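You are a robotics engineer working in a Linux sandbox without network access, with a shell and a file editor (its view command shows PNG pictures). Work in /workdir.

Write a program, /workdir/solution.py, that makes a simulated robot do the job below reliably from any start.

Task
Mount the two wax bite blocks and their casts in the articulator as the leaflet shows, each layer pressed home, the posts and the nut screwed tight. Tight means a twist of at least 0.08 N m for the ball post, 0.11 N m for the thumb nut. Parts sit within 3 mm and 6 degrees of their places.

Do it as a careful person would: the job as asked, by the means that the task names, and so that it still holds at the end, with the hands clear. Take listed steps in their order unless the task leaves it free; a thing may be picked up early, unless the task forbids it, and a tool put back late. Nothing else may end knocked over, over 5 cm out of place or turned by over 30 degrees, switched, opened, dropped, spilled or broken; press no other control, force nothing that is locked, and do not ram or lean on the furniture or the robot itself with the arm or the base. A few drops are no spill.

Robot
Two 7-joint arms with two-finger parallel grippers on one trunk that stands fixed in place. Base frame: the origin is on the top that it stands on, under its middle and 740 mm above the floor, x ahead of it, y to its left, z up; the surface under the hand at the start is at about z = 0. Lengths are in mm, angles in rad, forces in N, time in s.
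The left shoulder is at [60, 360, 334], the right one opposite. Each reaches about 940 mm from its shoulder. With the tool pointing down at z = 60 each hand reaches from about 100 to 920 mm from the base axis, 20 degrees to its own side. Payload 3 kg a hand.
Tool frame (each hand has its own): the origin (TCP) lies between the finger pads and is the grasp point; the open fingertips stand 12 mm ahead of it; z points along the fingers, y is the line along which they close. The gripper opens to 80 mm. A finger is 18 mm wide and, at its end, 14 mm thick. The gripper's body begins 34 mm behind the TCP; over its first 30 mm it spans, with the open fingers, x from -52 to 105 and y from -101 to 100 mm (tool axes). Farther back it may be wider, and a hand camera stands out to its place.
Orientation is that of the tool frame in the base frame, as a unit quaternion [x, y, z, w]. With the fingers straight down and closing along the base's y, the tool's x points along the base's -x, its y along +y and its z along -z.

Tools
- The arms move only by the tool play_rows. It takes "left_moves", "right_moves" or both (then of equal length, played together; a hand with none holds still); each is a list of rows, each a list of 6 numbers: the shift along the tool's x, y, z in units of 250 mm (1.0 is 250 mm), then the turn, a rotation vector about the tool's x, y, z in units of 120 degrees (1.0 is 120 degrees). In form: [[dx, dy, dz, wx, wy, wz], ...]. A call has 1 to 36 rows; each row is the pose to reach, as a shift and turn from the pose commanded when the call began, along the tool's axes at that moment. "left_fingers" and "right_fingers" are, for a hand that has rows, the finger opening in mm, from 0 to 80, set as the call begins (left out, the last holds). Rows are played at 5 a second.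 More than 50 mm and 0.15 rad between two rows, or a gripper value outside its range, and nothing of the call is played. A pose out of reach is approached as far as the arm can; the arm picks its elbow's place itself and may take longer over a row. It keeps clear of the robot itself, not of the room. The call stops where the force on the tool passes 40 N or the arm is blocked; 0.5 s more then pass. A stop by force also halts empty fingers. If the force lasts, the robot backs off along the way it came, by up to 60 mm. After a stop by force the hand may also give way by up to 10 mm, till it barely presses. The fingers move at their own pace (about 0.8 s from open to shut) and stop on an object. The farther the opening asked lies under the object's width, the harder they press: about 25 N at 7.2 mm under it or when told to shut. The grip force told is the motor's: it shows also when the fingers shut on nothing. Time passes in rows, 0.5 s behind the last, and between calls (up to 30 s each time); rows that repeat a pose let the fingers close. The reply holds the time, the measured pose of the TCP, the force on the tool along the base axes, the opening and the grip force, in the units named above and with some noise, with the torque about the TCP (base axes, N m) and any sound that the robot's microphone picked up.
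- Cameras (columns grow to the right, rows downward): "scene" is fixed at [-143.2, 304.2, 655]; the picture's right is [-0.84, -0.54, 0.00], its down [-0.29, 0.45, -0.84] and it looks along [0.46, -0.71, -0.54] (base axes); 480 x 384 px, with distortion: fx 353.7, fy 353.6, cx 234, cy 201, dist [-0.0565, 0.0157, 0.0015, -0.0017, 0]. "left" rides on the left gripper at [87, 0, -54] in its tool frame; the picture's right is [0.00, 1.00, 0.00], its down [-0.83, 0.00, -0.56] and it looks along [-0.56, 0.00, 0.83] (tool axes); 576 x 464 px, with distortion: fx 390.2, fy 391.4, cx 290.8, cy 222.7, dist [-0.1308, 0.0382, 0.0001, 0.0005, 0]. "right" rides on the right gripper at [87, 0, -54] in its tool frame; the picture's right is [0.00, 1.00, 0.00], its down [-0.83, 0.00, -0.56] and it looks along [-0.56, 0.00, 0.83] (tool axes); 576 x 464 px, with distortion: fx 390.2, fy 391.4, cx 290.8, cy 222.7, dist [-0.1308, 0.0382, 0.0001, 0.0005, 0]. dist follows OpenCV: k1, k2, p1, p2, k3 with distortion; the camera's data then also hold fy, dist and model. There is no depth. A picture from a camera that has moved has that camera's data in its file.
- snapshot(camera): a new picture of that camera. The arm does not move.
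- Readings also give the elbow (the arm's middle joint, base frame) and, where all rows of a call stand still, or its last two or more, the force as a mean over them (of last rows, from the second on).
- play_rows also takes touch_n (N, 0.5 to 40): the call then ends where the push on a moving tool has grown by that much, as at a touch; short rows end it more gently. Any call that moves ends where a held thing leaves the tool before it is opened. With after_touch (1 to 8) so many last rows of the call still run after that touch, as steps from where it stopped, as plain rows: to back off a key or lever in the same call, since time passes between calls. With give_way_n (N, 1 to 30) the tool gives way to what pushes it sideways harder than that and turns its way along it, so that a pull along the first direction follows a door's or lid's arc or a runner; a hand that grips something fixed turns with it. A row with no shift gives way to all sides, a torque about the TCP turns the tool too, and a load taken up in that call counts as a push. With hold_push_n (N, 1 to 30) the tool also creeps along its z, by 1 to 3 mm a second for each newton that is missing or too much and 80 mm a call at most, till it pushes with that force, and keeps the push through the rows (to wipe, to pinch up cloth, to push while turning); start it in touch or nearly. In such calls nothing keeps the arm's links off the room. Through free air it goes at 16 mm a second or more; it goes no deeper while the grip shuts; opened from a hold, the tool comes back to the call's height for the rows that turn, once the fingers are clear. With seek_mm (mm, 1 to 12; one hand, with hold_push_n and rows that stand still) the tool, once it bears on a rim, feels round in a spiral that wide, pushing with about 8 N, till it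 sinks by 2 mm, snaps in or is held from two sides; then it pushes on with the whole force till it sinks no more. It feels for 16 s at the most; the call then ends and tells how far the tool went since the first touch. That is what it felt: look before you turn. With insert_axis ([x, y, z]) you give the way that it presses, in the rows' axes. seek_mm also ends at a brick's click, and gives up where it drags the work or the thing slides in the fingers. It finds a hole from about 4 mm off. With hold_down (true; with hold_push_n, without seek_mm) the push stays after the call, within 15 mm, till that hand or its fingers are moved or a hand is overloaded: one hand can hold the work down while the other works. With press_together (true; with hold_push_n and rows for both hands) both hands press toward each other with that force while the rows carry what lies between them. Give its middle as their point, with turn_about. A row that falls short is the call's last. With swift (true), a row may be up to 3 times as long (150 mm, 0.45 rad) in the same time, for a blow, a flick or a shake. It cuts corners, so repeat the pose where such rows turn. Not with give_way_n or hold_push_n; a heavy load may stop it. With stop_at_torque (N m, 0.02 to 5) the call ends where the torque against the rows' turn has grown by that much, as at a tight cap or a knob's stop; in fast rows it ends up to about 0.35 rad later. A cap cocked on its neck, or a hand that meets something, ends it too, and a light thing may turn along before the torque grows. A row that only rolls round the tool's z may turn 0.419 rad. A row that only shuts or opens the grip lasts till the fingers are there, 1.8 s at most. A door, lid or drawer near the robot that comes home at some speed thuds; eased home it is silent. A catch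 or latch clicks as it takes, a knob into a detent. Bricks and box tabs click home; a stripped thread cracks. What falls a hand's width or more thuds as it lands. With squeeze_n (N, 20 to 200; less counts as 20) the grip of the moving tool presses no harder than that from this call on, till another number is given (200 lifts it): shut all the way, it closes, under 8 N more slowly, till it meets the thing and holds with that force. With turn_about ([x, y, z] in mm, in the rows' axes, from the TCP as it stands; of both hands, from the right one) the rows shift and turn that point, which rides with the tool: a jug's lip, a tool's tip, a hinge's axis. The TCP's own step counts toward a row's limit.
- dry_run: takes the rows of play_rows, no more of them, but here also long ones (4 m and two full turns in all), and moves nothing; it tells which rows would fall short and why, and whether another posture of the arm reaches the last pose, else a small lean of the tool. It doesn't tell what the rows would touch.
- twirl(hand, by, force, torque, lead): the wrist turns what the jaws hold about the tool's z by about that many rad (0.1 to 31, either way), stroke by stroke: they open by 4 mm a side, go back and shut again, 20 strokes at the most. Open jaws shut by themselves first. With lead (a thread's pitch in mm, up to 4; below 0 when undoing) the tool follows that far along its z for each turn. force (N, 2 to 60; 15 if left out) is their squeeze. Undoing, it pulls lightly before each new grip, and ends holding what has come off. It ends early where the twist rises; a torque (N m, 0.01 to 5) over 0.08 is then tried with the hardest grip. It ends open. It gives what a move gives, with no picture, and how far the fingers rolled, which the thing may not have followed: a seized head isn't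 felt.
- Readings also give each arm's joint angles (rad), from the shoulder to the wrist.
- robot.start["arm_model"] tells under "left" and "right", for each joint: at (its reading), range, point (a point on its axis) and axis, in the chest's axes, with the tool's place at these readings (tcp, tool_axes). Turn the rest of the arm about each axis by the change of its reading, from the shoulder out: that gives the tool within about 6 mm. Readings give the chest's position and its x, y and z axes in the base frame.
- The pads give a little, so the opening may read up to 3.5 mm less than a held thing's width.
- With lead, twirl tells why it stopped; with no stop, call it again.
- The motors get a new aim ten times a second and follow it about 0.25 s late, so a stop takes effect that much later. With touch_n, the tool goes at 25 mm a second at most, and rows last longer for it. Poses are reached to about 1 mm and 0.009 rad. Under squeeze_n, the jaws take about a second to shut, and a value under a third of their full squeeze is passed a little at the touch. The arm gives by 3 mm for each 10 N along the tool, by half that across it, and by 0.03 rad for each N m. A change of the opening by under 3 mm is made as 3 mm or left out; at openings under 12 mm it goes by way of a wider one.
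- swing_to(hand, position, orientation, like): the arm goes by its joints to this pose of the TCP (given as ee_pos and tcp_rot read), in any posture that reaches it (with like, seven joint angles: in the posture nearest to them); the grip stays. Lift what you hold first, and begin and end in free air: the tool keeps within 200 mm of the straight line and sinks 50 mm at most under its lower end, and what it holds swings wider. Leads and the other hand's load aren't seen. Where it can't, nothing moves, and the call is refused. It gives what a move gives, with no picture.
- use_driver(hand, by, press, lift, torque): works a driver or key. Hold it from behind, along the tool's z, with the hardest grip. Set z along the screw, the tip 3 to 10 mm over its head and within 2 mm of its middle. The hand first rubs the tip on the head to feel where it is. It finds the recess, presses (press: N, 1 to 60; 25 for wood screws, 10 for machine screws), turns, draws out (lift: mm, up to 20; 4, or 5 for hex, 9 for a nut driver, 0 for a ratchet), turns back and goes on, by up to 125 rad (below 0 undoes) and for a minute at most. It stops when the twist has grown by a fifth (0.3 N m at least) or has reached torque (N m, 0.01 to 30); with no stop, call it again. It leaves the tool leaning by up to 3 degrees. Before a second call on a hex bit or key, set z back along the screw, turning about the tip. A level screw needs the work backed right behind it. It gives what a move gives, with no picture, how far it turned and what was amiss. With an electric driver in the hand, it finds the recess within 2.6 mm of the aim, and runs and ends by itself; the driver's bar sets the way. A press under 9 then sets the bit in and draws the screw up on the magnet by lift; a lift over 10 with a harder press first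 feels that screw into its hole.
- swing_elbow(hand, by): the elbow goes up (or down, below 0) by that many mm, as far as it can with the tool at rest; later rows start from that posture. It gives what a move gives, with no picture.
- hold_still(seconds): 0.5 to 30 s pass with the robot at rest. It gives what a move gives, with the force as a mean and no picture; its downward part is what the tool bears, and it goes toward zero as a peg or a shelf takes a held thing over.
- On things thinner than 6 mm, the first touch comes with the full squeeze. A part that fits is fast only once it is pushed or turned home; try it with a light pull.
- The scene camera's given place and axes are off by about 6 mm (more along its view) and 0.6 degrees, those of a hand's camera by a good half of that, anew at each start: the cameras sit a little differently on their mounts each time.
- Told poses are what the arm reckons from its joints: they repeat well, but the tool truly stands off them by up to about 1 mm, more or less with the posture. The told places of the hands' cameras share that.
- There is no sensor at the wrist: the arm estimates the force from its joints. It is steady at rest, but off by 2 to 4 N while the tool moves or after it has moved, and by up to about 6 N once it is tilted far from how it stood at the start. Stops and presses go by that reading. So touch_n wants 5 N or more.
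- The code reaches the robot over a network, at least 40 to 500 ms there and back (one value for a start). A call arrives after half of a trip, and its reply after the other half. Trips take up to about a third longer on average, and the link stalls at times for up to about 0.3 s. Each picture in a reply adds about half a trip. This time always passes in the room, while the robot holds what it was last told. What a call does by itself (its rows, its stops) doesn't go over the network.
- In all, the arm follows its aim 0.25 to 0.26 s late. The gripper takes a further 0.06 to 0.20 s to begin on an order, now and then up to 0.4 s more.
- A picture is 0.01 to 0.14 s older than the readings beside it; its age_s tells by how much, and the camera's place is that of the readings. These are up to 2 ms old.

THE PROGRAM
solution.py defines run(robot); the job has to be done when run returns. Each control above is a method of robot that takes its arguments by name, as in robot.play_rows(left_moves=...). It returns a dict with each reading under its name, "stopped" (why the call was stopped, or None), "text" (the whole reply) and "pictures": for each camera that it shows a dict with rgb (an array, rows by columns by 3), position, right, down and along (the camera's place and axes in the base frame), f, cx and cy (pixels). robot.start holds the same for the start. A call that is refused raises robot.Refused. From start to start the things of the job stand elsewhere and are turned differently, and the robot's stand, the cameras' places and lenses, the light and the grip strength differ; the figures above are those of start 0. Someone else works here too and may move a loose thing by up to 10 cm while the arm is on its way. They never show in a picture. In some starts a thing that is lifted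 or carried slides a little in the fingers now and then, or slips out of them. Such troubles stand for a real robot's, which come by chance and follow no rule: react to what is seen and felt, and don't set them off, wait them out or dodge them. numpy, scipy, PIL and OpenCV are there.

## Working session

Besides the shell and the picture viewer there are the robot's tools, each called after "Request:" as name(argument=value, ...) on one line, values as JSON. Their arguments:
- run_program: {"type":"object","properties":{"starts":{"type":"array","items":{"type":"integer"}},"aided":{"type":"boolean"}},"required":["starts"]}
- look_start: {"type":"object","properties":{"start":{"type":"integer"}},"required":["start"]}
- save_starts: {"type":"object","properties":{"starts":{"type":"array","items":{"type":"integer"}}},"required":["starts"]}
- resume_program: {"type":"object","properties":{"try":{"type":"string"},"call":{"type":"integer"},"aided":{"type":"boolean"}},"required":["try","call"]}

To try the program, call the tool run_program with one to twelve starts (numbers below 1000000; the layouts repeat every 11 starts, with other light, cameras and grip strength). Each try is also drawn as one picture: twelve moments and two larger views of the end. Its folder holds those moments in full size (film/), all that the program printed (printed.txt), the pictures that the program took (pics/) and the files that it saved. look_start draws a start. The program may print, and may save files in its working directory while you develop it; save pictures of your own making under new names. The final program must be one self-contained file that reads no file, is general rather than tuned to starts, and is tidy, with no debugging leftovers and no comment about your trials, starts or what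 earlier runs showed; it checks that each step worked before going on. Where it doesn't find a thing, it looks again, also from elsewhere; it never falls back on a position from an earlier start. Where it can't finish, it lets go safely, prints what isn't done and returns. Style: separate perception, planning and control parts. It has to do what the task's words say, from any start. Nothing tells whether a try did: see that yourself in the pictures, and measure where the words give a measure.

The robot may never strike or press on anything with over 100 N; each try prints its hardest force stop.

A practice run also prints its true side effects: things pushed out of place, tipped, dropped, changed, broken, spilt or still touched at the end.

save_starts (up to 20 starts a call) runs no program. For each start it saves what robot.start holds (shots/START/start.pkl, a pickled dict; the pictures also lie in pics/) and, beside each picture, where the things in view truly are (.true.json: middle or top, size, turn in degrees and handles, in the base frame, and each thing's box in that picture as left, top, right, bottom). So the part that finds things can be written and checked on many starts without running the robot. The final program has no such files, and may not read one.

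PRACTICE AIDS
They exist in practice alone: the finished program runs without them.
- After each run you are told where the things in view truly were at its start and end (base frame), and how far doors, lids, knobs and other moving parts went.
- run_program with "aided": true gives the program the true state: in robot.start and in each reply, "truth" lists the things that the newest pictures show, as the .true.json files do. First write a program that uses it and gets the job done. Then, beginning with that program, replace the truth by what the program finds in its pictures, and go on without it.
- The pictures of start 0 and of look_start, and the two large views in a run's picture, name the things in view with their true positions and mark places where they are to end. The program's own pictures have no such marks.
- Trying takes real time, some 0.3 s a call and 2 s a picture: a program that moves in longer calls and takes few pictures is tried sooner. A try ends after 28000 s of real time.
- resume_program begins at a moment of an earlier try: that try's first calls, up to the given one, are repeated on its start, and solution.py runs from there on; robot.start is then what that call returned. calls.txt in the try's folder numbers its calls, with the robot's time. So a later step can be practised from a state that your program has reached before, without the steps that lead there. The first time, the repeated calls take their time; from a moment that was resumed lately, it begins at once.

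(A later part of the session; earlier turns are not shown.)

```bash
cd /workdir; cat src/35_survey.py src/33_detect.py; cat dev/rig.py dev/e8.py; cat /tmp/p.py /tmp/t.sh
```

```text
# ----------------------------------------------------------------------------------------------
# Perception, part 3: what stands where
# ----------------------------------------------------------------------------------------------

TRUNK = np.c_[np.linspace((-30, 0, 0), (-90, 0, 500), 12), np.full(12, 65)]
LEAFLET_LEAN, LEAFLET_HEIGHT = 30.0, 270.0


def best_fit(fits):
    return max(fits, key=lambda fit: fit.support)


def camera_correction(views):
    """How a hand camera truly sits on its mount, told from where the finger pads show in pictures from one pose."""
    tool, camera = views[0].tool, views[0].camera
    scenes = [(view, finger_mesh(view.opening, (FINGER_PAD,)), []) for view in views]
    offsets = itertools.product((-5, 0, 5), (-9, -3, 3, 9), (-10, 0, 10))
    guesses = [camera @ shift(*offset) @ inverse(camera) @ tool for offset in offsets]
    fit = best_fit(fit_edges(scenes, guess, (2, 2, 4, 0.05, 0.05, 0.05), frame=camera) for guess in guesses)
    fit = fit_edges(scenes, fit.pose, (3, 3, 5, 0.25, 0.25, 0.3), frame=camera, search=False)
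    return replace(fit, pose=inverse(CAMERA_MOUNT) @ inverse(fit.pose) @ camera)


def fit_widening(scenes, guess, doubt, frame=None):
    """Fit near the guess, and farther from it if that finds clearly more edges."""
    near, far = (fit_edges(scenes, guess, np.multiply(doubt, scale), frame) for scale in (1, 3))
    if far.support > near.support + 0.05:
        return best_fit([near, fit_edges(scenes, far.pose, doubt, frame)])
    return near


def measure_held(view, part, in_hand):
    """The pose of a held part in the tool frame."""
    doubt = (1.0, 1, 0.7, 2, 0.4, 0) if part.kind in RACK_HOLES else (2, 1, 1, 2.5, 2, 2)
    fit = fit_widening([(view, part.mesh, [own_fingers(view)])], view.tool @ in_hand, doubt, view.tool)
    if fit.support < 0.33:
        raise Setback(f"the {part.name} does not sit in the fingers as it was taken")
    return inverse(view.tool) @ fit.pose


def standing_doubt(part, reach):
    """How far a part that stands on the bench or in the rack may be off a guess."""
    lean = 2.5 if part is PIN else 0.1
    return reach, reach, 0.5, lean, lean, 0 if part.round else 1.5 * reach


def union_mesh(parts):
    return Mesh(*[apply(part.seat, loft) for part in parts for loft in part.mesh.lofts])


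def room_map(free, balls):
    """For each cell of the grid, how far it is to a cell that is not free or lies under a ball."""
    free = free.astype(np.uint8)
    for row, column, radius in np.rint(np.c_[balls[:, :2] - GRID[0, 0], balls[:, 3] + 1] / CELL).astype(int).tolist():
        cv2.circle(free, (column, row), radius, 0, -1)
    return cv2.distanceTransform(free, cv2.DIST_L2, 5) * CELL


def in_map(cells, points):
    index = np.clip(np.rint((points - GRID[0, 0]) / CELL).astype(int), 0, np.subtract(cells.shape, 1))
    return cells[index[..., 0], index[..., 1]]


class Bench:
    """The poses of the parts, balls (x, y, z, radius) that fill everything else, and the cells of bare mat."""

    def __init__(self, pedestals):
        self.pedestals = pedestals
        self.things, self.fixtures, self.bare = {}, TRUNK, np.zeros(GRID.shape[:2], bool)

    # From above

    def survey(self, overview, mounted):
        """Find the articulator with its mounted parts, the loose parts, and what else is in the way."""
        built, loose = [BASE, *mounted], [part for part in LEAFLET if part not in mounted]
        base = self.find_stand(overview, BASE, union_mesh(built))
        found = {part: base @ part.seat for part in built}
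        if any(part.kind in RACK_HOLES for part in loose):
            found[RACK] = self.find_stand(overview, RACK, RACK.mesh)
        hiders = [(part.mesh, pose) for part, pose in found.items()]
        finds = [(match + overview_fit.support, part, overview_fit.pose) for part in loose
                 for match, guess in self.guesses(overview, part, found)
                 for overview_fit in [overview.fit(part.mesh, guess, standing_doubt(part, 3), hiders)]]
        for merit, part, pose in sorted(finds, key=lambda find: -find[0]):
            if merit > 1.22 and part not in found and all(distance(pose, found.get(other, NOWHERE)) > 15 for other in loose):
                found[part] = self.by_keys(overview, part, pose)
        missing = [part.name for part in loose if part not in found]
        if missing:
            raise NotFound(f"not found: the {' and the '.join(missing)}")
        self.things.update(found)
        self.map_room(overview.mat([(part.mesh, pose) for part, pose in self.things.items()]))

    def find_stand(self, overview, part, mesh):
        guesses = [pose for _, pose in overview.guesses(part.kind)] + ([self.things[part]] if part in self.things else [])
        fit = best_fit([Fit(NOWHERE), *(overview.fit(mesh, guess, standing_doubt(part, 3)) for guess in guesses)])
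        if fit.support < 0.5:
            raise NotFound(f"not found: the {part.name}")
        return fit.pose

    def guesses(self, overview, part, found):
        """The (match, pose) pairs that are worth a fit: by hue and shape or in the rack, and where it was left."""
        if part.kind in RACK_HOLES:
            guesses = [(0.65, hole) for hole in rack_holes(part, found)]
        else:
            guesses = overview.guesses(part.kind)
        if part in self.things and on_articulator(part, self.things):
            guesses.append((0.75, found[BASE] @ inverse(self.things[BASE]) @ self.things[part]))
        return guesses

    @staticmethod
    def by_keys(overview, part, pose):
        """A plate looks the same when turned half round, but for its keys."""
        if part.kind not in KEY_MARKS:
            return pose
        ways = [overview.fit(part.mesh, pose @ turn("z", yaw), standing_doubt(part, 3)).pose for yaw in (0, 180)]
        return max(ways, key=lambda way: overview.fit(KEY_MARKS[part.kind], way, (0.7, 0.7, 0.3, 0.1, 0.1, 2)).support)

    def map_room(self, mat):
        """The leaflet leans back from the far end of the mat. Other things are taken to be low near the articulator
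        and tall away from it."""
        base, (x, y) = self.things[BASE][:2, 3], GRID.transpose(2, 0, 1)
        self.bare = mat > 0.5
        foot = np.median((x * self.bare).max(0)[np.abs(y[0] - base[1]) < 180])
        along, z = (side.ravel() for side in np.meshgrid(np.arange(-700, 700, 15), np.arange(0, LEAFLET_HEIGHT, 12)))
        leaflet = np.c_[foot + 11 + z * np.tan(np.radians(LEAFLET_LEAN)), along, z, np.full(len(z), 10)]
        taken = cv2.morphologyEx((mat < 0.5).astype(np.uint8), cv2.MORPH_OPEN, disc(2))
        cells = GRID[::6, ::6][taken[::6, ::6] > 0]
        cells = cells[(cells[:, 0] < foot - 10) & (cdist(cells, self.pedestals[:, :2]).min(1) > 100)]
        heights = np.clip(1.5 * (np.linalg.norm(cells - base, axis=1) - 350), 30, 240)
        tops = np.c_[cells, heights - 9, np.full(len(cells), 9)]
        self.fixtures = joined([TRUNK, leaflet, tops, tops[heights > 100] * (1, 1, 0.55, 1)])

    def free_spots(self, part, *layouts):
        """Poses on the mat in which the part has most room in all of these layouts, the best first."""
        balls = joined([self.pedestals, self.fixtures, *(placed_balls(other.mesh, pose) for things in layouts
                                                         for other, pose in without(things, part).items())])
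        balls = balls[balls[:, 2] < 200]
        to_any, to_tall = room_map(self.bare, balls), room_map(np.ones_like(self.bare), balls[balls[:, 2] + balls[:, 3] > 55])
        spots = GRID[::5, ::5][to_any[::5, ::5] > 10]
        spots, found = spots[np.linalg.norm(spots - self.things[BASE][:2, 3], axis=1) < 400], []
        for yaw in (0,) if part.round else yaw_of(self.things[part]) + np.arange(0, 360, 45):
            room = in_map(to_any, spots[:, None] + placed_balls(part.mesh, turn("z", yaw))[:, :2]).min(1)
            merit = np.where(room > 8, np.minimum(room, 30) + np.minimum(in_map(to_tall, spots), 125) / 2, 0)
            for rank in range(8):
                if merit.max(initial=0) > 0:
                    spot = spots[merit.argmax()]
                    found.append((rank, -merit.max(), shift(*spot) @ turn("z", yaw)))
                    merit[np.linalg.norm(spots - spot, axis=1) < 45] = 0
        return [pose for *_, pose in sorted(found, key=lambda item: item[:2])]

    # From close by

    def hiders(self, view, *parts):
        """The bodies that may hide these parts."""
        return [own_fingers(view), *((other.mesh, pose) for other, pose in self.things.items()
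                                     if other not in parts and distance(pose, self.things[parts[0]]) < 220)]

    def locate(self, view, part, doubt=None, pivot=0.0):
        """Measure a part near where it is taken to be; its lean is in doubt about a point so far up its axis."""
        guess = self.things[part]
        fit = fit_widening([(view, part.mesh, self.hiders(view, part))], guess, doubt or standing_doubt(part, 2.5),
                           guess @ shift(z=pivot))
        if fit.support < 0.4:
            raise Setback(f"the {part.name} is not where it was")
        self.things[part] = fit.pose
        return fit.pose

    def locate_standing(self, view, part):
        """Measure a part that is to be taken; the foot of one in the rack is where its hole is."""
        if rack_hole_at(part, self.things[part], self.things) is None:
            return self.locate(view, part)
        self.locate(view, RACK)
        self.things[part] = min(rack_holes(part, self.things), key=functools.partial(distance, self.things[part]))
        return self.locate(view, part, standing_doubt(part, 0.4 if part is PIN else 1.0))

    def locate_articulator(self, view, part):
        """Measure the base together with what has been mounted on it before this part."""
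        scene = (view, union_mesh(before(part)), self.hiders(view, *before(part)))
        fit = fit_edges([scene], at_height(level(self.things[BASE]), 0.2), (2, 2, 0.7, 0.05, 0.05, 1))
        if fit.support < 0.36:
            raise Setback("the articulator is not where it was")
        self.things.update({other: level(fit.pose) @ other.seat for other in before(part)})

    def inspect(self, view, part):
        """Measure a part that has been put on the articulator, and the articulator in the same picture."""
        self.locate_articulator(view, part)
        if part is PIN:
            return self.locate(view, PIN, (1, 1, 1, 1.5, 1.5, 0), PIN.lead_in - 8)
        return self.locate(view, part, (1, 1, 2, 1, 1, 0 if part.round else 2))


# ----------------------------------------------------------------------------------------------
# Perception, part 2: finding the parts by their colours and shapes
# ----------------------------------------------------------------------------------------------

# Logarithms of red over green and of blue over green, counted from those of the mat.
HUES = {"mat": (0, 0), "grey": (0.16, 0.08), "teal": (-0.085, 0.05), "wax": (0.88, 0.32), "blue": (-0.29, 0.51),
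        "brass": (0.29, -0.4), "wood": (0.26, -0.15), "stone": (-0.03, 0.25), "orange": (0.9, -0.4)}
# The hue of each part, and the height at which it shows its outline from above.
LOOKS = {"base": ("grey", 10), "top arm": ("grey", 14), "white plate": ("grey", 18), "incisal table": ("grey", 10),
         "horseshoe cast": ("teal", 14), "keyed cast": ("teal", 17), "horseshoe block": ("wax", 8),
         "palate block": ("wax", 14), "blue plate": ("blue", 20), "thumb nut": ("brass", 11), "rack": ("wood", 30)}
CELL = 2.0
GRID = np.stack(np.meshgrid(np.arange(0, 640, CELL), np.arange(-900, 900, CELL), indexing="ij"), -1)


def hue_of(view):
    red, green, blue = np.log(cv2.GaussianBlur(view.rgb, (0, 0), 1.2) + 6).transpose(2, 0, 1)
    return np.dstack([red - green, blue - green])


def mat_hue(views):
    """The hue in which one camera shows the mat: the commonest among the greenest third of its pictures."""
    hues = np.vstack([hue_of(view)[::4, ::4].reshape(-1, 2) for view in views])
    centre = np.median(hues[hues[:, 0] < np.quantile(hues[:, 0], 0.33)], axis=0)
    for _ in range(8):
        centre = hues[np.linalg.norm(hues - centre, axis=1) < 0.06].mean(0)
    return centre


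def filled(size, triangles):
    mask = np.zeros(size[::-1], np.uint8)
    for triangle in np.rint(triangles * 4).astype(np.int32):
        cv2.fillConvexPoly(mask, triangle, 1, shift=2)
    return mask


def silhouette(view, mesh, pose):
    return filled(view.size, view.project(apply(pose, mesh.points))[mesh.faces])


def disc(radius):
    return cv2.getStructuringElement(cv2.MORPH_ELLIPSE, (2 * int(radius) + 1,) * 2)


def own_fingers(view):
    return finger_mesh(view.opening), view.tool


def radius_of(mesh):
    return float(np.linalg.norm(mesh.points[:, :2], axis=1).max())


class Overview:
    """Pictures from above, as (view, hue of the mat in it), and what they tell about each cell of the grid."""

    def __init__(self, shots):
        self.views, self.shares, self.unhidden = [view for view, _ in shots], [], []
        for view, mat in shots:
            misfit = ((hue_of(view)[:, :, None] - mat - list(HUES.values())) ** 2).sum(-1)
            shares = np.exp(-(misfit - misfit.min(-1, keepdims=True)) / 0.003)
            shares = (shares / shares.sum(-1, keepdims=True)).astype(np.float32)
            self.shares.append(dict(zip(HUES, shares.transpose(2, 0, 1))))
            self.unhidden.append(1 - cv2.dilate(silhouette(view, *own_fingers(view)), disc(12)).astype(np.float32))

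    def plan(self, images, z):
        """One image for each view, laid onto the plane at this height with the steepest view on top; NaN where unseen."""
        points, total, weights = np.dstack([GRID, np.full(GRID.shape[:2], z)]), 0, 0
        for view, image, unhidden in zip(self.views, images, self.unhidden):
            pixels = view.project(points)
            weight = view.inside(pixels) * sample(unhidden, pixels) * unit(view.camera[:3, 3] - points)[..., 2] ** 24
            total, weights = total + weight * sample(image, pixels), weights + weight
        return (total / np.where(weights > 1e-12, weights, np.nan)).astype(np.float32)

    def guesses(self, kind, count=3):
        """The (match, pose) pairs where a patch of the part's hue and outline lies on the mat."""
        (hue, z), mesh = LOOKS[kind], MESHES[kind]
        own, mat = (self.plan([shares[name] for shares in self.shares], z) for name in (hue, "mat"))
        inner, outer = np.nan_to_num(own, nan=0.4), np.nan_to_num((1 - own + mat) / 2, nan=0.4)
        middle = int(radius_of(mesh) / CELL) + 6
        yaws, matches = range(0, 1 if kind in ROUND else 360, 10), []
        for yaw in yaws:
            corners = apply(turn("z", yaw), mesh.points)[:, 1::-1] / CELL + middle
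            shape = filled((2 * middle + 1,) * 2, corners[mesh.faces])
            core, rim = cv2.erode(shape, disc(1)), cv2.dilate(shape, disc(4)) - cv2.dilate(shape, disc(1))
            matches.append(cv2.filter2D(inner, -1, core / core.sum()) * cv2.filter2D(outer, -1, rim / rim.sum()))
        best, index, found = np.max(matches, 0), np.argmax(matches, 0), []
        while len(found) < count and best.max() > 0.35:
            cell = np.unravel_index(best.argmax(), best.shape)
            found.append((float(best[cell]), shift(*GRID[cell]) @ turn("z", yaws[index[cell]])))
            best[np.linalg.norm(GRID - GRID[cell], axis=-1) < 40] = 0
        return found

    def fit(self, mesh, guess, doubt, hiders=(), count=2):
        """Fit a mesh in the views that look down on it most steeply."""
        views = [view for view in self.views if view.inside(view.project(guess[:3, 3]), 10)]
        views.sort(key=lambda view: unit(guess[:3, 3] - view.camera[:3, 3])[2])
        return fit_edges([(view, mesh, [own_fingers(view), *hiders]) for view in views[:count]], guess, doubt)

    def mat(self, bodies):
        """The share of bare mat in each cell, if these (mesh, pose) bodies were taken away."""
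        covers = [cv2.dilate(sum(silhouette(view, *body) for body in bodies), disc(6)) > 0 for view in self.views]
        return self.plan([np.maximum(shares["mat"], cover) for shares, cover in zip(self.shares, covers)], 0)
"""Development harness: traces the job into trace.txt, logs pictures and fits, prints a short summary."""
import sys,time,pickle,os,re,traceback,glob,shutil; sys.path.insert(0,'/workdir/dev')
import core
from lib2 import *
np.set_printoptions(precision=1,suppress=True,linewidth=220)
LOG=[]; R=None; OUT=open('trace.txt','w',buffering=1); J=None
def say(*a): print(f'[{R.n} {R.now:.0f}s]',*a,file=OUT)
def fmt(h): return f'{h.side[0]} w{h.grip.width:.0f}{"a" if h.grip.aside else ""} y{h.yaw:.0f} t{h.tilt} r{h.roll:.0f}' if h else '-'
def show(x):
    if isinstance(x,Part): return x.name
    if isinstance(x,Hold): return fmt(x)
    if isinstance(x,Arm): return x.side
    if isinstance(x,Move): return f'<{x.part.name} {x.cost:.1f} {fmt(x.take)} > {fmt(x.put)} @{show(x.goal)}>'
    if isinstance(x,np.ndarray): return str(np.r_[x[:3,3],yaw_of(x),lean_of(x)]) if x.shape==(4,4) else str(x)
    if isinstance(x,(tuple,list)): return '('+', '.join(map(show,x))+')'
    if isinstance(x,float): return f'{x:.2f}'
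    if isinstance(x,(View,dict,Overview)) or callable(x): return '.'
    return str(x)[:60]
def trace(cls,*names,after=False):
    for n in names:
        def wrap_(f,n=n):
            def g(self,*a,**k):
                if not after: say(n,*map(show,a))
                o=f(self,*a,**k)
                if after and o is not None: say(n,*map(show,a),'->',show(o))
                return o
            return g
        if hasattr(cls,n): setattr(cls,n,wrap_(getattr(cls,n)))
def watch_fit(name):
    f0=getattr(core,name)
    def fit(scenes,pose,doubt,frame=None,**k):
        f=f0(scenes,pose,doubt,frame,**k); who=sys._getframe(1).f_code.co_name; fr=pose if frame is None else frame
        if who in('<genexpr>','fit','fit_widening'): return f
        say(f'     fit {who} s={f.support:.2f} n={f.count} d={xyzr(inverse(fr)@f.pose@inverse(pose)@fr)}')
        if LOG: LOG[-1]['fits'].append((who,scenes[0][1].lofts,pose,f.pose,f.support,[(m.lofts,p) for m,p in scenes[0][2][:2]]))
        return f
    setattr(core,name,fit)
watch_fit('fit_edges'); watch_fit('fit_widening')
class Rig(Spy):
    def __init__(s,r,n=0): super().__init__(r); s.n=n; s.now=0
    def __getattr__(s,name):
        f=getattr(s.r,name)
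        def g(**k):
            s.n+=1
            try: o=f(**k)
            except s.Refused as e: say(f'   ! refused {name}:',e); raise
            s.take(o); s.last=o; s.now=o.get('time') or s.now
            if name=='dry_run' and 'fall short' in o['text']: say('   ! dry',o['text'][:300])
            e=extra(o['text']) if name not in('snapshot','dry_run') else ' '.join(name+' '+h for h in re.findall('heard:.*',o['text']))
            if e.strip() and not(name=='twirl' and 'stopped' not in e and 'heard' not in e): say('   !',e[:200])
            return o
        return g
_look=Arm.look
def look(a):
    v=_look(a); LOG.append(dict(pic=R.last['pictures'][a.side],cor=a.correction,w=a.opening,truth=R.last.get('truth'),side=a.side,n=R.n,fits=[])); return v
Arm.look=look
_press=Arm.press
def press_(a,limit,floor,*r,**k):
    F0=a.force; g=a.glide; rows=[]
    def glide(*x,**y):
        o=g(*x,**y); rows.append(f'{a.pose[2,3]-floor:.1f}:{(a.force-F0)[2]:.0f}({np.linalg.norm((a.force-F0)[:2]):.0f})'); return o
    a.glide=glide
    try: o=_press(a,limit,floor,*r,**k)
    finally: del a.glide
    say('   press over floor',' '.join(rows)); return o
Arm.press=press_
_grasp=Arm.grasp
def grasp(a,sq): _grasp(a,sq); say(f'   grasp w={a.opening} f={R.last[a.side+"_grasp_force"]}')
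Arm.grasp=grasp
_init=Setback.__init__
def init(s,*a): _init(s,*a); say('SETBACK',*a)
Setback.__init__=init
def truth_line(parts):
    if 'base' not in R.T: return ''
    B=inverse(tpose(R.T['base'])); o=[]
    for p in parts:
        ts=[t for t in (R.__dict__.get('posts',[]) if p.kind=='post' else [R.T.get(p.kind)]) if t]
        if not ts: continue
        d,t=min(((inverse(p.seat)@B@tpose(dict(t,yaw=t.get('yaw',0))),t) for t in ts),key=lambda x:np.linalg.norm(x[0][:3,3]))
        o.append(f"{p.kind[:3]+p.kind.split()[-1][0]} {d[0,3]:.0f},{d[1,3]:.0f},{d[2,3]:.0f}"+('' if p.round else f' y{yaw_of(d):.0f}')+(f" t{t.get('tilt')}" if t.get('tilt') else ''))
    return ' | '.join(o)
_mount=Job.mount
def mount(j,part):
    say('=====',part.name); _mount(j,part); say('TRUE',truth_line([*j.mounted,part]),'loose',j.written_off)
    pickle.dump(dict(n=R.n,things={k.name:v for k,v in j.things.items()},fix=j.bench.fixtures,bare=j.bench.bare,arms={k:(a.correction,a.mat) for k,a in j.arms.items()},sounds=j.sounds,off=j.written_off),open(f'state{len(j.mounted)+1}.pkl','wb'))
Job.mount=mount
trace(Hands,'take','set_down','survey','come_clear'); trace(Job,'put_on','tighten','push_home'); trace(Job,'rock_home',after=True)
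trace(Planner,'towards_mounting','towards_room','turning','push',after=True); trace(Job,'lower',after=True)
_inspect=Bench.inspect
def inspect(b,view,part):
    o=_inspect(b,view,part); say('inspect',part.name,show(off_seat(part,b.things))); return o
Bench.inspect=inspect
def begin(robot,n=0):
    global R,J
    R=Rig(robot,n); J=Job(R); return J
def restore(j,run,done):
    s=pickle.load(open(f'/workdir/runs/{run}/state{done}.pkl','rb')); R.n=s['n']
    j.things.update({p:s['things'][p.name] for p in(BASE,RACK,*LEAFLET)}); j.bench.fixtures,j.bench.bare=s['fix'],s['bare']; j.mounted+=LEAFLET[:done]; j.sounds+=s['sounds']; j.written_off=s['off']
    for k,a in j.arms.items(): a.correction,a.mat=s['arms'][k]
def finish():
    pickle.dump(LOG,open('log.pkl','wb')); print(f'{R.now:.0f}s',J.sounds.count('snap'),'snaps',J.sounds.count('pop'),'pops',J.sounds.count('thud'),'thuds',truth_line(LEAFLET))
def run(robot):
    j=begin(robot)
    try: j.run()
    except Exception: traceback.print_exc(file=OUT); print(traceback.format_exc()[-400:])
    finally: finish()
import sys; sys.path.insert(0,'/workdir/dev')
from rig import *
import rig
O=open('x.txt','w',buffering=1)
class X:
    def __init__(s,robot,side,parts=LEAFLET[2:6]):
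        s.j=begin(robot); s.a=s.j.arms[side]; s.R=rig.R; s.n=0; s.parts=parts; s.zero()
    def still(s,t=0.6): s.a.note(s.R.hold_still(seconds=t))
    def zero(s): s.still(); a=s.a; s.P=a.pose; s.F=a.force; s.T=a.torque
    def state(s):
        a=s.a; Rm=s.P[:3,:3].T; d=inverse(s.P)@a.pose
        snd=' '.join(s.j.sounds[s.n:]); s.n=len(s.j.sounds)
        return np.r_[d[:3,3],np.degrees(spin_of(d))],np.r_[Rm@(a.force-s.F),Rm@(a.torque-s.T)],snd
    def show(s,tag):
        p,F,snd=s.state(); f=lambda v,p:' '.join(f'{x:.{p}f}' for x in v)
        print(f'{tag}: p {f(p,1)} F {f(F[:3],1)} T {f(F[3:],2)} w{s.a.opening:.1f} {snd} {(s.a.stopped or "")[:40]}',file=O)
        return snd
    def step(s,x=0,y=0,z=0,rx=0,ry=0,rz=0,rest=3,**k):
        row=[x/250,y/250,z/250,rx/120,ry/120,rz/120]; s.a.play([row]*rest,**k)
    def go(s,n,axis,d,stop='',limit=99):
        i='x y z rx ry rz'.split().index(axis); out=[]
        for k in range(n):
            s.step(**{axis:d}); p,F,snd=s.state(); out.append(f'{p[i]:.1f}:{F[i]:.{1 if i<3 else 2}f}'+(f' {snd.upper()}' if snd else ''))
            if (stop and stop in snd) or s.a.stopped or F[i]*-np.sign(d)>limit: break
        print(f'{axis}{d:+}',' '.join(out),(s.a.stopped or '')[:40],file=O); return k+1
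    def say(s,*a): print(*a,file=O)
    def truth(s):
        s.a.listen(s.R.snapshot(camera='scene')); print('  T',truth_line(s.parts),file=O)
import re
def sub(f,a,b,n=1):
    s=open('/workdir/src/'+f).read(); assert s.count(a)>=1,(f,a[:60]); assert n==0 or s.count(a)==n,(f,a[:60],s.count(a)); open('/workdir/src/'+f,'w').write(s.replace(a,b))
def cut(f,start,end,new):
    s=open('/workdir/src/'+f).read(); i=s.index(start); j=s.index(end,i) if end else len(s); open('/workdir/src/'+f,'w').write(s[:i]+new+s[j:])
#!/bin/bash
# compact trace: t.sh RUN from-pattern lines
grep -v "fit locate_articulator s=0.[5-9]\| take \|put_on\|come_clear\|grasp w" /workdir/runs/$1/trace.txt | sed -n "/$2/,\$p" | sed 's/; the commanded pose.*//; s/towards_mounting [a-z -]*\. -> //; s/  */ /g' | cut -c1-${4:-210} | head -${3:-60}
```

```bash
cd /workdir; cat src/10_geometry.py src/20_models.py src/30_vision.py; ls runs | tail -40; cat solution.py | head -50
```

```text
import contextlib
import functools
import itertools
import re
from dataclasses import dataclass, field, replace

import cv2
import numpy as np
from scipy.interpolate import CubicSpline
from scipy.ndimage import gaussian_filter1d, maximum_filter1d
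from scipy.spatial.distance import cdist
from scipy.spatial.transform import Rotation


# ----------------------------------------------------------------------------------------------
# Geometry. Poses are 4 x 4 matrices, lengths are in mm, angles in degrees unless said otherwise.
# ----------------------------------------------------------------------------------------------

def pose_of(position=(0, 0, 0), rotation=None):
    pose = np.eye(4)
    pose[:3, 3] = position
    if rotation is not None:
        pose[:3, :3] = rotation
    return pose


def shift(x=0.0, y=0.0, z=0.0):
    return pose_of((x, y, z))


NOWHERE = shift(1e4)


def spin(vector):
    """Rotation matrix of a rotation vector in rad."""
    return cv2.Rodrigues(np.asarray(vector, float))[0]


def spin_of(rotation):
    return Rotation.from_matrix(rotation[:3, :3]).as_rotvec()


def turn(axis, degrees):
    return pose_of(rotation=spin(np.eye(3)["xyz".index(axis)] * np.radians(degrees)))


def inverse(pose):
    return pose_of(-pose[:3, :3].T @ pose[:3, 3], pose[:3, :3].T)


def rigid(pose):
    """The pose without the rounding errors that products of matrices gather."""
    return pose_of(pose[:3, 3], spin(spin_of(pose)))


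def apply(pose, points):
    return np.asarray(points, float) @ pose[:3, :3].T + pose[:3, 3]


def yaw_of(pose):
    return np.degrees(np.arctan2(pose[1, 0] - pose[0, 1], pose[0, 0] + pose[1, 1]))


def lean_of(pose):
    return np.degrees(np.arccos(np.clip(pose[2, 2], -1, 1)))


def level(pose):
    return pose_of(pose[:3, 3]) @ turn("z", yaw_of(pose))


def at_height(pose, z):
    return pose_of((pose[0, 3], pose[1, 3], z), pose[:3, :3])


def above(pose, height):
    return shift(z=height) @ pose


def wrap(degrees):
    return (degrees + 180) % 360 - 180


def unit(vectors):
    return vectors / np.maximum(np.linalg.norm(vectors, axis=-1, keepdims=True), 1e-9)


def distance(a, b):
    return float(np.linalg.norm(a[:3, 3] - b[:3, 3]))


def angle(a, b):
    return float(np.degrees(np.linalg.norm(spin_of(inverse(a) @ b))))


def between(a, b, share):
    rotation = a[:3, :3] @ spin(spin_of(inverse(a) @ b) * share)
    return pose_of(a[:3, 3] + share * (b[:3, 3] - a[:3, 3]), rotation)


class Mesh:
    """Closed shells, each lofted through rings of equally many points."""

    CREASE = np.cos(np.radians(55))

    def __init__(self, *lofts):
        self.lofts = [np.asarray(loft, float) for loft in lofts]
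        points, faces, count = [], [], 0
        for loft in self.lofts:
            shell_points, shell_faces = self._shell(loft)
            points.append(shell_points)
            faces.append(shell_faces + count)
            count += len(shell_points)
        self.points, self.faces = np.vstack(points), np.vstack(faces)
        a, b, c = self.points[self.faces].transpose(1, 0, 2)
        self.normals = unit(np.cross(b - a, c - a))
        sides = np.sort(self.faces[:, [0, 1, 1, 2, 2, 0]].reshape(-1, 2), axis=1)
        order = np.lexsort(sides.T)
        self.edges, self.edge_faces = sides[order[::2]], (order // 3).reshape(-1, 2)
        first, second = self.normals[self.edge_faces].transpose(1, 0, 2)
        self.creases = (first * second).sum(1) < self.CREASE

    @staticmethod
    def _shell(loft):
        rings, size = loft.shape[:2]
        points = np.vstack([loft.reshape(-1, 3), loft[0].mean(0), loft[-1].mean(0)])
        here, beside = np.arange(size), (np.arange(size) + 1) % size
        last, hub = (rings - 1) * size, np.full(size, rings * size)
        faces = [np.c_[beside, here, hub], np.c_[last + here, last + beside, hub + 1]]
        for start in range(0, last, size):
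            faces += [np.c_[here, beside, beside + size] + start, np.c_[here, beside + size, here + size] + start]
        faces = np.vstack(faces)
        return points, faces if np.linalg.det(points[faces]).sum() > 0 else faces[:, ::-1]


def mirrored(half):
    """Outline from its half at x >= 0."""
    half = np.asarray(half, float)
    return np.vstack([half, (half[half[:, 0] > 0] * (-1, 1))[::-1]])


def rounded(outline, radius):
    """Outline with its corners replaced by curves that begin so far from them."""
    back, ahead = (unit(np.roll(outline, step, 0) - outline) * radius for step in (1, -1))
    curves = [outline + back * (1 - s) ** 2 + ahead * s ** 2 for s in (0, 0.33, 0.67, 1)]
    return np.stack(curves, 1).reshape(-1, 2)


def prism(outline, levels):
    """Loft of an outline through (scale, height) levels."""
    return [np.c_[outline * scale, np.full(len(outline), z)] for scale, z in levels]


def slab(outline, bottom, top, hub):
    """Loft of a flat plate whose outline is star-shaped about the hub."""
    return np.array(prism(outline - hub, [(1e-3, bottom), (1, bottom), (1, top), (1e-3, top)])) + (*hub, 0)


def lathe(profile, x=0.0, y=0.0, sides=20):
    """Loft of a (radius, height) profile about an upright axis."""
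    angles = np.arange(sides) * 2 * np.pi / sides
    circle = np.c_[np.cos(angles), np.sin(angles)] * 2 / (1 + np.cos(np.pi / sides))
    return np.array(prism(circle, profile)) + (x, y, 0)


def block(x, y, z):
    return prism(np.array([(x[0], y[0]), (x[1], y[0]), (x[1], y[1]), (x[0], y[1])]), [(1, z[0]), (1, z[1])])


def sweep(half_arch, section, end=1.0, stations=21, swell=0.0):
    """Loft of an (outward, height) section along an arch; swell moves its outer half out at each station."""
    half = np.asarray(half_arch, float)
    curve = CubicSpline(np.linspace(-1, 1, 2 * len(half) - 1), np.vstack([(half[:0:-1] * (-1, 1)), half]))
    along = np.linspace(-end, end, stations)
    outward = unit(curve(along, 1)[:, ::-1] * (1, -1))
    offset, height = np.asarray(section, float).T
    offset = offset + np.outer(np.broadcast_to(swell, stations), offset > 0)
    plan = curve(along)[:, None] + outward[:, None] * offset[..., None]
    return np.dstack([plan, np.tile(height, (stations, 1))])


@functools.cache
def surface_balls(mesh):
    """Small balls spread over the surface of a mesh, its corners included."""
    shares = np.array([(a, b, 16 - a - b) for a in range(17) for b in range(17 - a)]) / 16
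    points = (shares @ mesh.points[mesh.faces]).reshape(-1, 3)
    points = points[np.argsort(-np.linalg.norm(points - points.mean(0), axis=1))]
    points = points[np.unique(np.floor(points / 8), axis=0, return_index=True)[1]]
    return np.c_[points, np.full(len(points), 0.5)]


def placed_balls(mesh, pose):
    balls = surface_balls(mesh)
    return np.c_[apply(pose, balls[:, :3]), balls[:, 3]]


def joined(groups):
    return np.vstack([np.zeros((0, 4)), *groups])


# ----------------------------------------------------------------------------------------------
# The kit. In a part's frame x runs across, y to the rear and z up from where the part rests.
# ----------------------------------------------------------------------------------------------

KEYS = ((18, 13), (-18, 13), (0, -16))
STUDS = ((50, 64), (-50, 64))
PEG = (0, -68)
PLATE_OUTLINE = mirrored([(0, -29), (15.3, -27.9), (24.1, -24.9), (30.1, -19.9), (33.7, -12.8), (34.9, 0),
                          (33.7, 12.8), (30.1, 19.9), (24.1, 24.9), (15.3, 27.9), (0, 29)])
CAST_OUTLINE = mirrored([(0, -30.4), (19, -24.9), (33, 2), (33, 20), (25, 28.5)])
CAST_ARCH = [(0, -22), (8.5, -18.4), (15, -9.6), (19.6, 1), (22, 11), (23.5, 23.5)]
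WAX_ARCH = [(0, -15.2), (7.6, -12), (14.3, -4.6), (18.7, 5.3), (21.6, 15.5), (23.5, 27.4)]


def keys(z, places=KEYS):
    return [lathe([(3.5, z), (3.2, z + 2.5), (2, z + 5)], x, y, 10) for x, y in places]


def spot(radius, z, x=0, y=0):
    return lathe([(radius, z), (radius, z + 0.05)], x, y, 12)


def heel(side):
    angles = np.arange(8) * np.pi / 4
    return [np.c_[side * (x + half_width * np.cos(angles)), np.full(8, y), z + half_height * np.sin(angles)]
            for x, half_width, y, z, half_height in ((23.1, 13.2, 21, 15.1, 7.6), (23.8, 9.9, 29, 14.6, 4.9),
                                                     (24.2, 5.5, 33.6, 11.6, 5.5))]


MESHES = {
    "base": Mesh(
        slab(rounded(mirrored([(22, -90), (40, -20), (40, 35), (66, 46), (66, 80)]), 4), 3.5, 13, (0, 60)),
        spot(6.8, 13), *keys(13), lathe([(3.9, 13), (3.6, 16), (2.2, 19)], *PEG, 10),
        *[lathe([(3, 13), (3, 21.5), (2, 22.5)], x, y, 10) for x, y in STUDS]),
    "white plate": Mesh(prism(PLATE_OUTLINE, [(1, 0), (1, 6.5), (0.93, 13.5), (0.99, 19), (0.985, 20)]), *keys(20)),
    "horseshoe cast": Mesh(
        prism(CAST_OUTLINE, [(1, 0), (1, 6.8)]), heel(1), heel(-1),
        sweep(CAST_ARCH, [(8.2, 6.6), (12.8, 14.9), (12.1, 17.6), (-7.9, 19.8), (-12.2, 15), (-8.1, 6.7)]),
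        sweep(CAST_ARCH, [(6.4, 19.4), (4.8, 24.9), (3, 26.4), (-3.8, 26.4), (-4.3, 25.3), (-7.7, 19.6)], 0.9, 17)),
    "horseshoe block": Mesh(
        sweep(WAX_ARCH, [(9.3, 0.9), (8.3, 5.8), (-7.9, 6.5), (-9.6, 1.2)]),
        sweep(WAX_ARCH, [(8.2, 5.8), (5.7, 13), (5.9, 17), (4.4, 20.2), (-5, 20.2), (-6.4, 17), (-6, 12), (-8, 5.8)], 0.93)),
    "palate block": Mesh(
        sweep(WAX_ARCH, [(9.3, 20.1), (7, 15.5), (-6.1, 11.8), (-9.5, 19.7)]),
        sweep(WAX_ARCH, [(6.7, 15.5), (4.9, 3.2), (4.2, 0.8), (-4.6, 0.8), (-6.4, 3.5), (-6.6, 13.1)], 0.94),
        [np.c_[np.array([15.1, 6.3, -6.3, -15.1]) * scale, np.full(4, y), [19.2, 20, 20, 19.2]]
         for scale, y in ((0.3, -8), (1, 26))]),
    "keyed cast": Mesh(
        prism(CAST_OUTLINE, [(1, 8.8), (1, 21.3)]), *keys(21.3),
        sweep([(0, -20), (7, -17.5), (13, -11), (17.5, -2), (20.5, 9), (22, 21)],
              [(6.5, 8.8), (4.5, 2), (0, 0), (-4.5, 2), (-6.5, 8.8)], 1, 11)),
    "blue plate": Mesh(
        prism(PLATE_OUTLINE, [(0.99, 0), (1, 1.5), (1, 6.5), (0.91, 10), (0.99, 14.8)]),
        prism(PLATE_OUTLINE, [(1, 14.8), (1, 20.2)]), *keys(20.2, [(0, 18)]),
        lathe([(3, 20.2), (3, 36), (2, 37)], sides=10)),
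    "post": Mesh(lathe([(9, 0), (9, 66), (9.4, 66.5), (9.4, 93), (3, 101), (3, 107), (4.3, 108.5), (5, 111),
                        (4.3, 113.5), (2.5, 115.3), (0.5, 116)])),
    "incisal table": Mesh(lathe([(14.7, 0), (14.5, 9.5), (16, 9.6), (16, 13)], sides=28)),
    "top arm": Mesh(
        slab(rounded(mirrored([(12, -81), (16, -30), (16, 40), (62, 52), (62, 76)]), 3), 9.2, 17, (0, 60)),
        *[spot(3.4, 17, 0, y) for y in (0, 18, PEG[1])], lathe([(8.8, 0), (8.8, 9.2)], *PEG, 12),
        *[lathe([(10.2, 0), (10.2, 9.2)], x, y, 12) for x, y in STUDS]),
    "thumb nut": Mesh(lathe([(8, 0), (8, 4), (13.1, 4.1), (13.1, 14.8)], sides=24), spot(3.2, 14.8)),
    "incisal pin": Mesh(lathe([(0.8, 0), (2.9, 5), (2.9, 113), (7, 113.1), (7, 127)], sides=14)),
    "rack": Mesh(block((-22, 22), (-78, 78), (0, 34))),
}


# ----------------------------------------------------------------------------------------------
# The hand, in the tool frame
# ----------------------------------------------------------------------------------------------

DOWN = turn("y", 180)
PAD_CENTRE = 3.0
PALM_BOXES = np.array([
    ((-19, -100, -60), (19, 100, -35)), ((-25, -102, -112), (25, 102, -60)), ((-31, -45, -112), (31, 45, -60)),
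    ((-52, -19, -84), (0, 19, -45)), ((-47, -30, -190), (47, 30, -110)), ((-33, -47, -190), (33, 47, -110)),
    ((-38, -93, -162), (38, 0, -112)), ((-6, 0, -127), (6, 104, -110))], float)
CAMERA_BOXES = np.array([
    ((0, -8, -100), (55, 8, -78)), ((55, -8, -90), (80, 8, -66)),
    ((76, -18, -84), (105, 18, -47)), ((100, -18, -76), (114, 18, -58))], float)
HAND_BOXES = np.vstack([PALM_BOXES, CAMERA_BOXES])
FINGER_PAD = ((8.7, 0.1, 9.6, -5.6), (8.5, 0.2, 9.6, 9.7), (5.8, 0.2, 10.2, 11.9))
FINGER_BACK = ((8.8, 9.6, 14.4, -5.8), (8.7, 9.5, 14.3, 8.5), (7.3, 9.8, 14.5, 10.8))
FINGER_SHANK = ((10, 23, 33, -34), (9.2, 8.2, 15.5, -5.9))


def finger_mesh(opening, pieces=(FINGER_PAD, FINGER_BACK, FINGER_SHANK)):
    return Mesh(*[[[(x, side * (opening / 2 + y), z) for x, y in ((w, inner), (w, outer), (-w, outer), (-w, inner))]
                   for w, inner, outer, z in piece] for piece in pieces for side in (1, -1)])


def finger_boxes(opening):
    one = np.array([((-9, 0, -6), (9, 14.5, 12)), ((-10, 8, -20), (10, 24, -6)), ((-10, 16, -34), (10, 33, -20))])
    one = one + (0, opening / 2, 0)
    return np.vstack([one, np.sort(one * (1, -1, 1), axis=1)])


def gripper_boxes(opening):
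    return np.vstack([HAND_BOXES, finger_boxes(opening)])


# ----------------------------------------------------------------------------------------------
# Perception, part 1: pictures, and the fit of a mesh to the edges in them
# ----------------------------------------------------------------------------------------------

CAMERA_MOUNT = pose_of((87.0, 0.0, -54.0), Rotation.from_matrix(
    [[0, -0.8266, -0.5628], [1, 0, 0], [0, -0.5628, 0.8266]]).as_matrix())


class View:
    """A picture with its camera. The correction is the camera's true pose in its told frame; the opening is that
    of the fingers which show in it."""

    def __init__(self, picture, correction, opening):
        axes = np.array([picture["right"], picture["down"], picture["along"]], float).T
        told = pose_of(picture["position"], Rotation.from_matrix(axes).as_matrix())
        self.camera = told @ correction
        self.tool = told @ inverse(CAMERA_MOUNT)
        self.opening = opening
        self.rgb = np.asarray(picture["rgb"])[..., :3].astype(np.float32)
        self.focal = np.array([picture["f"], picture.get("fy", picture["f"])], float)
        self.centre = np.array([picture["cx"], picture["cy"]], float)
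        self.lens = np.array(picture.get("dist", np.zeros(5)), float)
        self.size = np.array(self.rgb.shape[1::-1])
        self.tones = cv2.GaussianBlur(np.sqrt(self.rgb + 8) * 20, (0, 0), 0.6)

    def project(self, points):
        local = apply(inverse(self.camera), points)
        x, y = np.moveaxis(np.clip(local[..., :2] / np.maximum(local[..., 2:], 1.0), -1.5, 1.5), -1, 0)
        k1, k2, p1, p2, k3 = self.lens
        r2 = x * x + y * y
        radial = 1 + r2 * (k1 + r2 * (k2 + r2 * k3))
        bent = np.stack([x * radial + 2 * p1 * x * y + p2 * (r2 + 2 * x * x),
                         y * radial + 2 * p2 * x * y + p1 * (r2 + 2 * y * y)], -1)
        return bent * self.focal + self.centre

    def rays(self, pixels):
        matrix = np.array([[self.focal[0], 0, self.centre[0]], [0, self.focal[1], self.centre[1]], [0, 0, 1]])
        flat = cv2.undistortPoints(np.asarray(pixels, float).reshape(-1, 1, 2), matrix, self.lens)[:, 0]
        return unit(np.c_[flat, np.ones(len(flat))] @ self.camera[:3, :3].T)

    def on_plane(self, pixels, z):
        rays, origin = self.rays(pixels), self.camera[:3, 3]
        return origin + rays * ((z - origin[2]) / np.minimum(rays[:, 2:], -1e-3))

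    def inside(self, pixels, margin=3):
        return ((pixels >= margin) & (pixels <= self.size - 1 - margin)).all(-1)

    def hidden(self, points, bodies):
        """Which points have one of the (mesh, pose) bodies between them and the camera."""
        origin = self.camera[:3, 3]
        rays = (points - origin).astype(np.float32)
        limit = 1 + 0.6 / np.linalg.norm(rays, axis=1, keepdims=True)
        hidden = np.zeros(len(points), bool)
        for mesh, pose in bodies:
            corners = (apply(pose, mesh.points) - origin)[mesh.faces]
            corners = corners[np.linalg.det(corners) < -1e-3]
            a, b, c = (rays @ row.T for row in np.linalg.inv(corners).astype(np.float32).transpose(2, 0, 1))
            hidden |= ((np.minimum(np.minimum(a, b), c) > 0) & (a + b + c > limit)).any(1)
        return hidden


def sample(image, pixels):
    pixels = pixels.astype(np.float32)
    return cv2.remap(image, pixels[..., 0], pixels[..., 1], cv2.INTER_LINEAR, borderMode=cv2.BORDER_REPLICATE)


@dataclass
class Outline:
    """Points on the edges of a mesh that a view should show."""
    edges: np.ndarray
    shares: np.ndarray
    points: np.ndarray
    pixels: np.ndarray
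    normals: np.ndarray


def outline(view, mesh, pose, others=(), spacing=4.0):
    eye = apply(inverse(pose), view.camera[:3, 3])
    facing = (((eye - mesh.points[mesh.faces[:, 0]]) * mesh.normals).sum(1) > 0)[mesh.edge_faces]
    edges = mesh.edges[(facing[:, 0] != facing[:, 1]) | (mesh.creases & facing.all(1))]
    ends = view.project(apply(pose, mesh.points))[edges]
    lengths = np.linalg.norm(ends[:, 1] - ends[:, 0], axis=1)
    reached = np.cumsum(lengths)
    spacing = min(spacing, reached[-1] / 24)
    marks = np.arange(spacing / 2, reached[-1], spacing)
    index = np.searchsorted(reached, marks)
    edges, shares = edges[index], (1 - (reached[index] - marks) / lengths[index])[:, None]
    first, second = mesh.points[edges].transpose(1, 0, 2)
    points = first + shares * (second - first)
    pixels = view.project(apply(pose, points))
    along = unit(view.project(apply(pose, points + unit(second - first) * 0.2)) - pixels)
    keep = view.inside(pixels, 4)
    keep[keep] = ~view.hidden(apply(pose, points[keep]), [(mesh, pose), *others])
    return Outline(edges[keep], shares[keep], points[keep], pixels[keep], along[keep, ::-1] * (1, -1))


def edge_profiles(view, pixels, normals, reach):
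    """Strength of the edge across each normal, at whole pixel offsets from -reach to reach."""
    across = pixels[:, None] + normals[:, None] * np.arange(-reach - 1, reach + 2)[:, None]
    along = (normals[:, ::-1] * (1, -1))[:, None]
    tones = sum(sample(view.tones, across + along * step) for step in (-1.5, 0, 1.5)) / 3
    slope = (tones[:, 2:] - tones[:, :-2]) / 2
    grey = slope.mean(-1, keepdims=True)
    strength = np.sqrt(grey[..., 0] ** 2 + 3 * ((slope - grey) ** 2).mean(-1))
    return strength * view.inside(across[:, 1:-1], 1)


def edge_peaks(profiles):
    """Offsets, to a fraction of a pixel, and weights (0 to 1) of the edges in the profiles."""
    left, middle, right = profiles[:, :-2], profiles[:, 1:-1], profiles[:, 2:]
    peak = (middle > left) & (middle >= right)
    fraction = np.where(peak, (left - right) / np.minimum(2 * (left - 2 * middle + right), -1e-6), 0)
    offsets = np.arange(middle.shape[1]) - middle.shape[1] // 2 + fraction
    nearby = maximum_filter1d(middle, 7, axis=1)
    return offsets, peak * middle ** 2 / (middle ** 2 + 9) * middle / np.maximum(nearby, 1e-6)


def nudge(step):
    """Pose of a small step: three shifts, then three turns in degrees."""
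    return pose_of(step[:3], spin(np.radians(step[3:])))


@dataclass
class Fit:
    pose: np.ndarray
    support: float = 0.0
    count: int = 0
    spread: np.ndarray = field(default_factory=lambda: np.full(6, np.inf))


def fit_edges(scenes, pose, doubt, frame=None, search=True):
    """Move a mesh from a guessed pose onto the edges of the pictures.

    A scene is (view, mesh, bodies that may hide it). Doubt is the standard deviation of the guess for
    three shifts and three turns in the given frame, by default the mesh's own.
    """
    frame = pose if frame is None else frame
    local, doubt = inverse(frame) @ pose, np.maximum(np.asarray(doubt, float), 1e-4)

    def measure(step, reach, spacing):
        moved, slopes, profiles = frame @ nudge(step) @ local, [], []
        for view, mesh, others in scenes:
            line = outline(view, mesh, moved, others, spacing)
            if len(line.points):
                poses = [frame @ nudge(step + 0.01 * way) @ local for way in np.eye(6)]
                moves = np.stack([view.project(apply(p, line.points)) - line.pixels for p in poses], 1) / 0.01
                slopes.append((moves * line.normals[:, None]).sum(-1) * doubt)
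                span = reach or int(np.clip(2.5 * np.linalg.norm(slopes[-1], axis=1).max(), 8, 60))
                profiles.append(edge_profiles(view, line.pixels, line.normals, span))
        if sum(map(len, slopes)) < 12:
            return None, None
        width = max(profile.shape[1] for profile in profiles)
        return np.vstack(slopes), np.vstack([np.pad(p, ((0, 0), ((width - p.shape[1]) // 2,) * 2)) for p in profiles])

    step = np.zeros(6)
    for stage, widths in enumerate(((3.0, 2.0, 1.5), (1.5, 1.0, 1.0), (1.0, 0.8, 0.8))):
        if stage == 0 and search:
            slopes, profiles = measure(step, None, 6.0)
            if slopes is None:
                return Fit(pose)
            step = doubt * search_edges(slopes, edge_peaks(profiles)[1])
        slopes, profiles = measure(step, 9, 3.0)
        if slopes is None:
            return Fit(pose)
        change, support, covariance = settle_edges(slopes, *edge_peaks(profiles), step / doubt, widths)
        step = step + doubt * change
    return Fit(rigid(frame @ nudge(step) @ local), support, len(slopes), doubt * np.sqrt(np.diag(covariance)))


def search_edges(slopes, weights):
    """The step, in units of doubt, that brings most outline points onto edges; found by a narrowing random search."""
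    random, middle, rows = np.random.default_rng(0), weights.shape[1] // 2, np.arange(len(weights))
    best, sway = np.zeros((1, 6)), np.median(np.linalg.norm(slopes, axis=1))
    for scale, tries in ((1.2, 4000), (0.35, 60), (0.12, 60), (0.05, 60)):
        blur = float(np.clip(0.3 * scale * sway, 1.0, 4.0))
        merit = np.minimum(gaussian_filter1d(weights ** 2, blur, axis=1, mode="constant") * blur * 2.5, 1.0)
        steps = np.vstack([best, (best[:, None] + scale * random.standard_normal((len(best), tries, 6))).reshape(-1, 6)])
        columns = np.clip(np.rint(steps @ slopes.T).astype(int) + middle, 0, 2 * middle)
        score = merit[rows, columns].mean(1) - 0.004 * (steps ** 2).sum(1)
        best = steps[np.argsort(-score)[:30]]
    return best[0]


def settle_edges(slopes, offsets, weights, start, widths):
    """Least squares with soft matches between outline points and edges, in units of doubt."""
    change = np.zeros(6)
    for width in np.repeat(widths, 3):
        match = weights * np.exp(-0.5 * ((offsets - (slopes @ change)[:, None]) / width) ** 2)
        found = match.sum(1)
        target = (match * offsets).sum(1) / np.maximum(found, 1e-9)
        trust = found / (found + 0.25) / max(1.0, len(slopes) / 60) / (0.6 * width) ** 2
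        normal = slopes.T @ (slopes * trust[:, None]) + np.eye(6)
        change = np.linalg.solve(normal, slopes.T @ (trust * target) - start)
    near = np.abs(offsets - (slopes @ change)[:, None]) < 1.5
    return change, float((weights * near).max(1).mean()), np.linalg.inv(normal)
033_start33
034_start40
034_start44
034_start46
034_start49
035_start46
036_start46
037_start46
039_start40
040_start41
040_start42
040_start43
040_start45
040_start47
040_start48
040_start50
040_start51
041_start42
042_start42
043_start52
043_start53
043_start54
043_start55
043_start56
043_start57
043_start58
043_start59
044_start56
045_start56
046_start56
047_start56
048_start56
049_start56
050_start56
051_start57
052_start56
053_start57
054_start56
055_start57
056_start56
import sys; sys.path.insert(0,'/workdir/dev')
from e8 import *
def run(robot):
    x=X(robot,'left' if robot.start['left_grasp_force']>5 else 'right'); a=x.a; P=x.P
    loose=lambda: x.j.sounds.count('pop')-x.j.sounds.count('snap')
    def home(): a.glide(P,rest=2); a.glide(P,rest=2); x.show(' home')
    def reseat():
        home()
        if loose()<=0: return
        x.go(12,'z',.8,'snap',18); home()
        for h in (1.5,3,5):
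            if loose()>0:
                a.glide(above(P,h),rest=2); x.show(f' up{h}'); x.go(int(h*2)+6,'z',.5,'snap',6); home()
    for ax,d in (('x',.4),('y',.4),('x',-.4),('y',-.4),('rz',.8),('rx',.8),('ry',.8),('ry',-.8)):
        x.go(14,ax,d,'pop',25); reseat()
    x.go(20,'z',1,'pop',32); reseat()
    x.go(10,'z',-.5,'pop',32); reseat()
```

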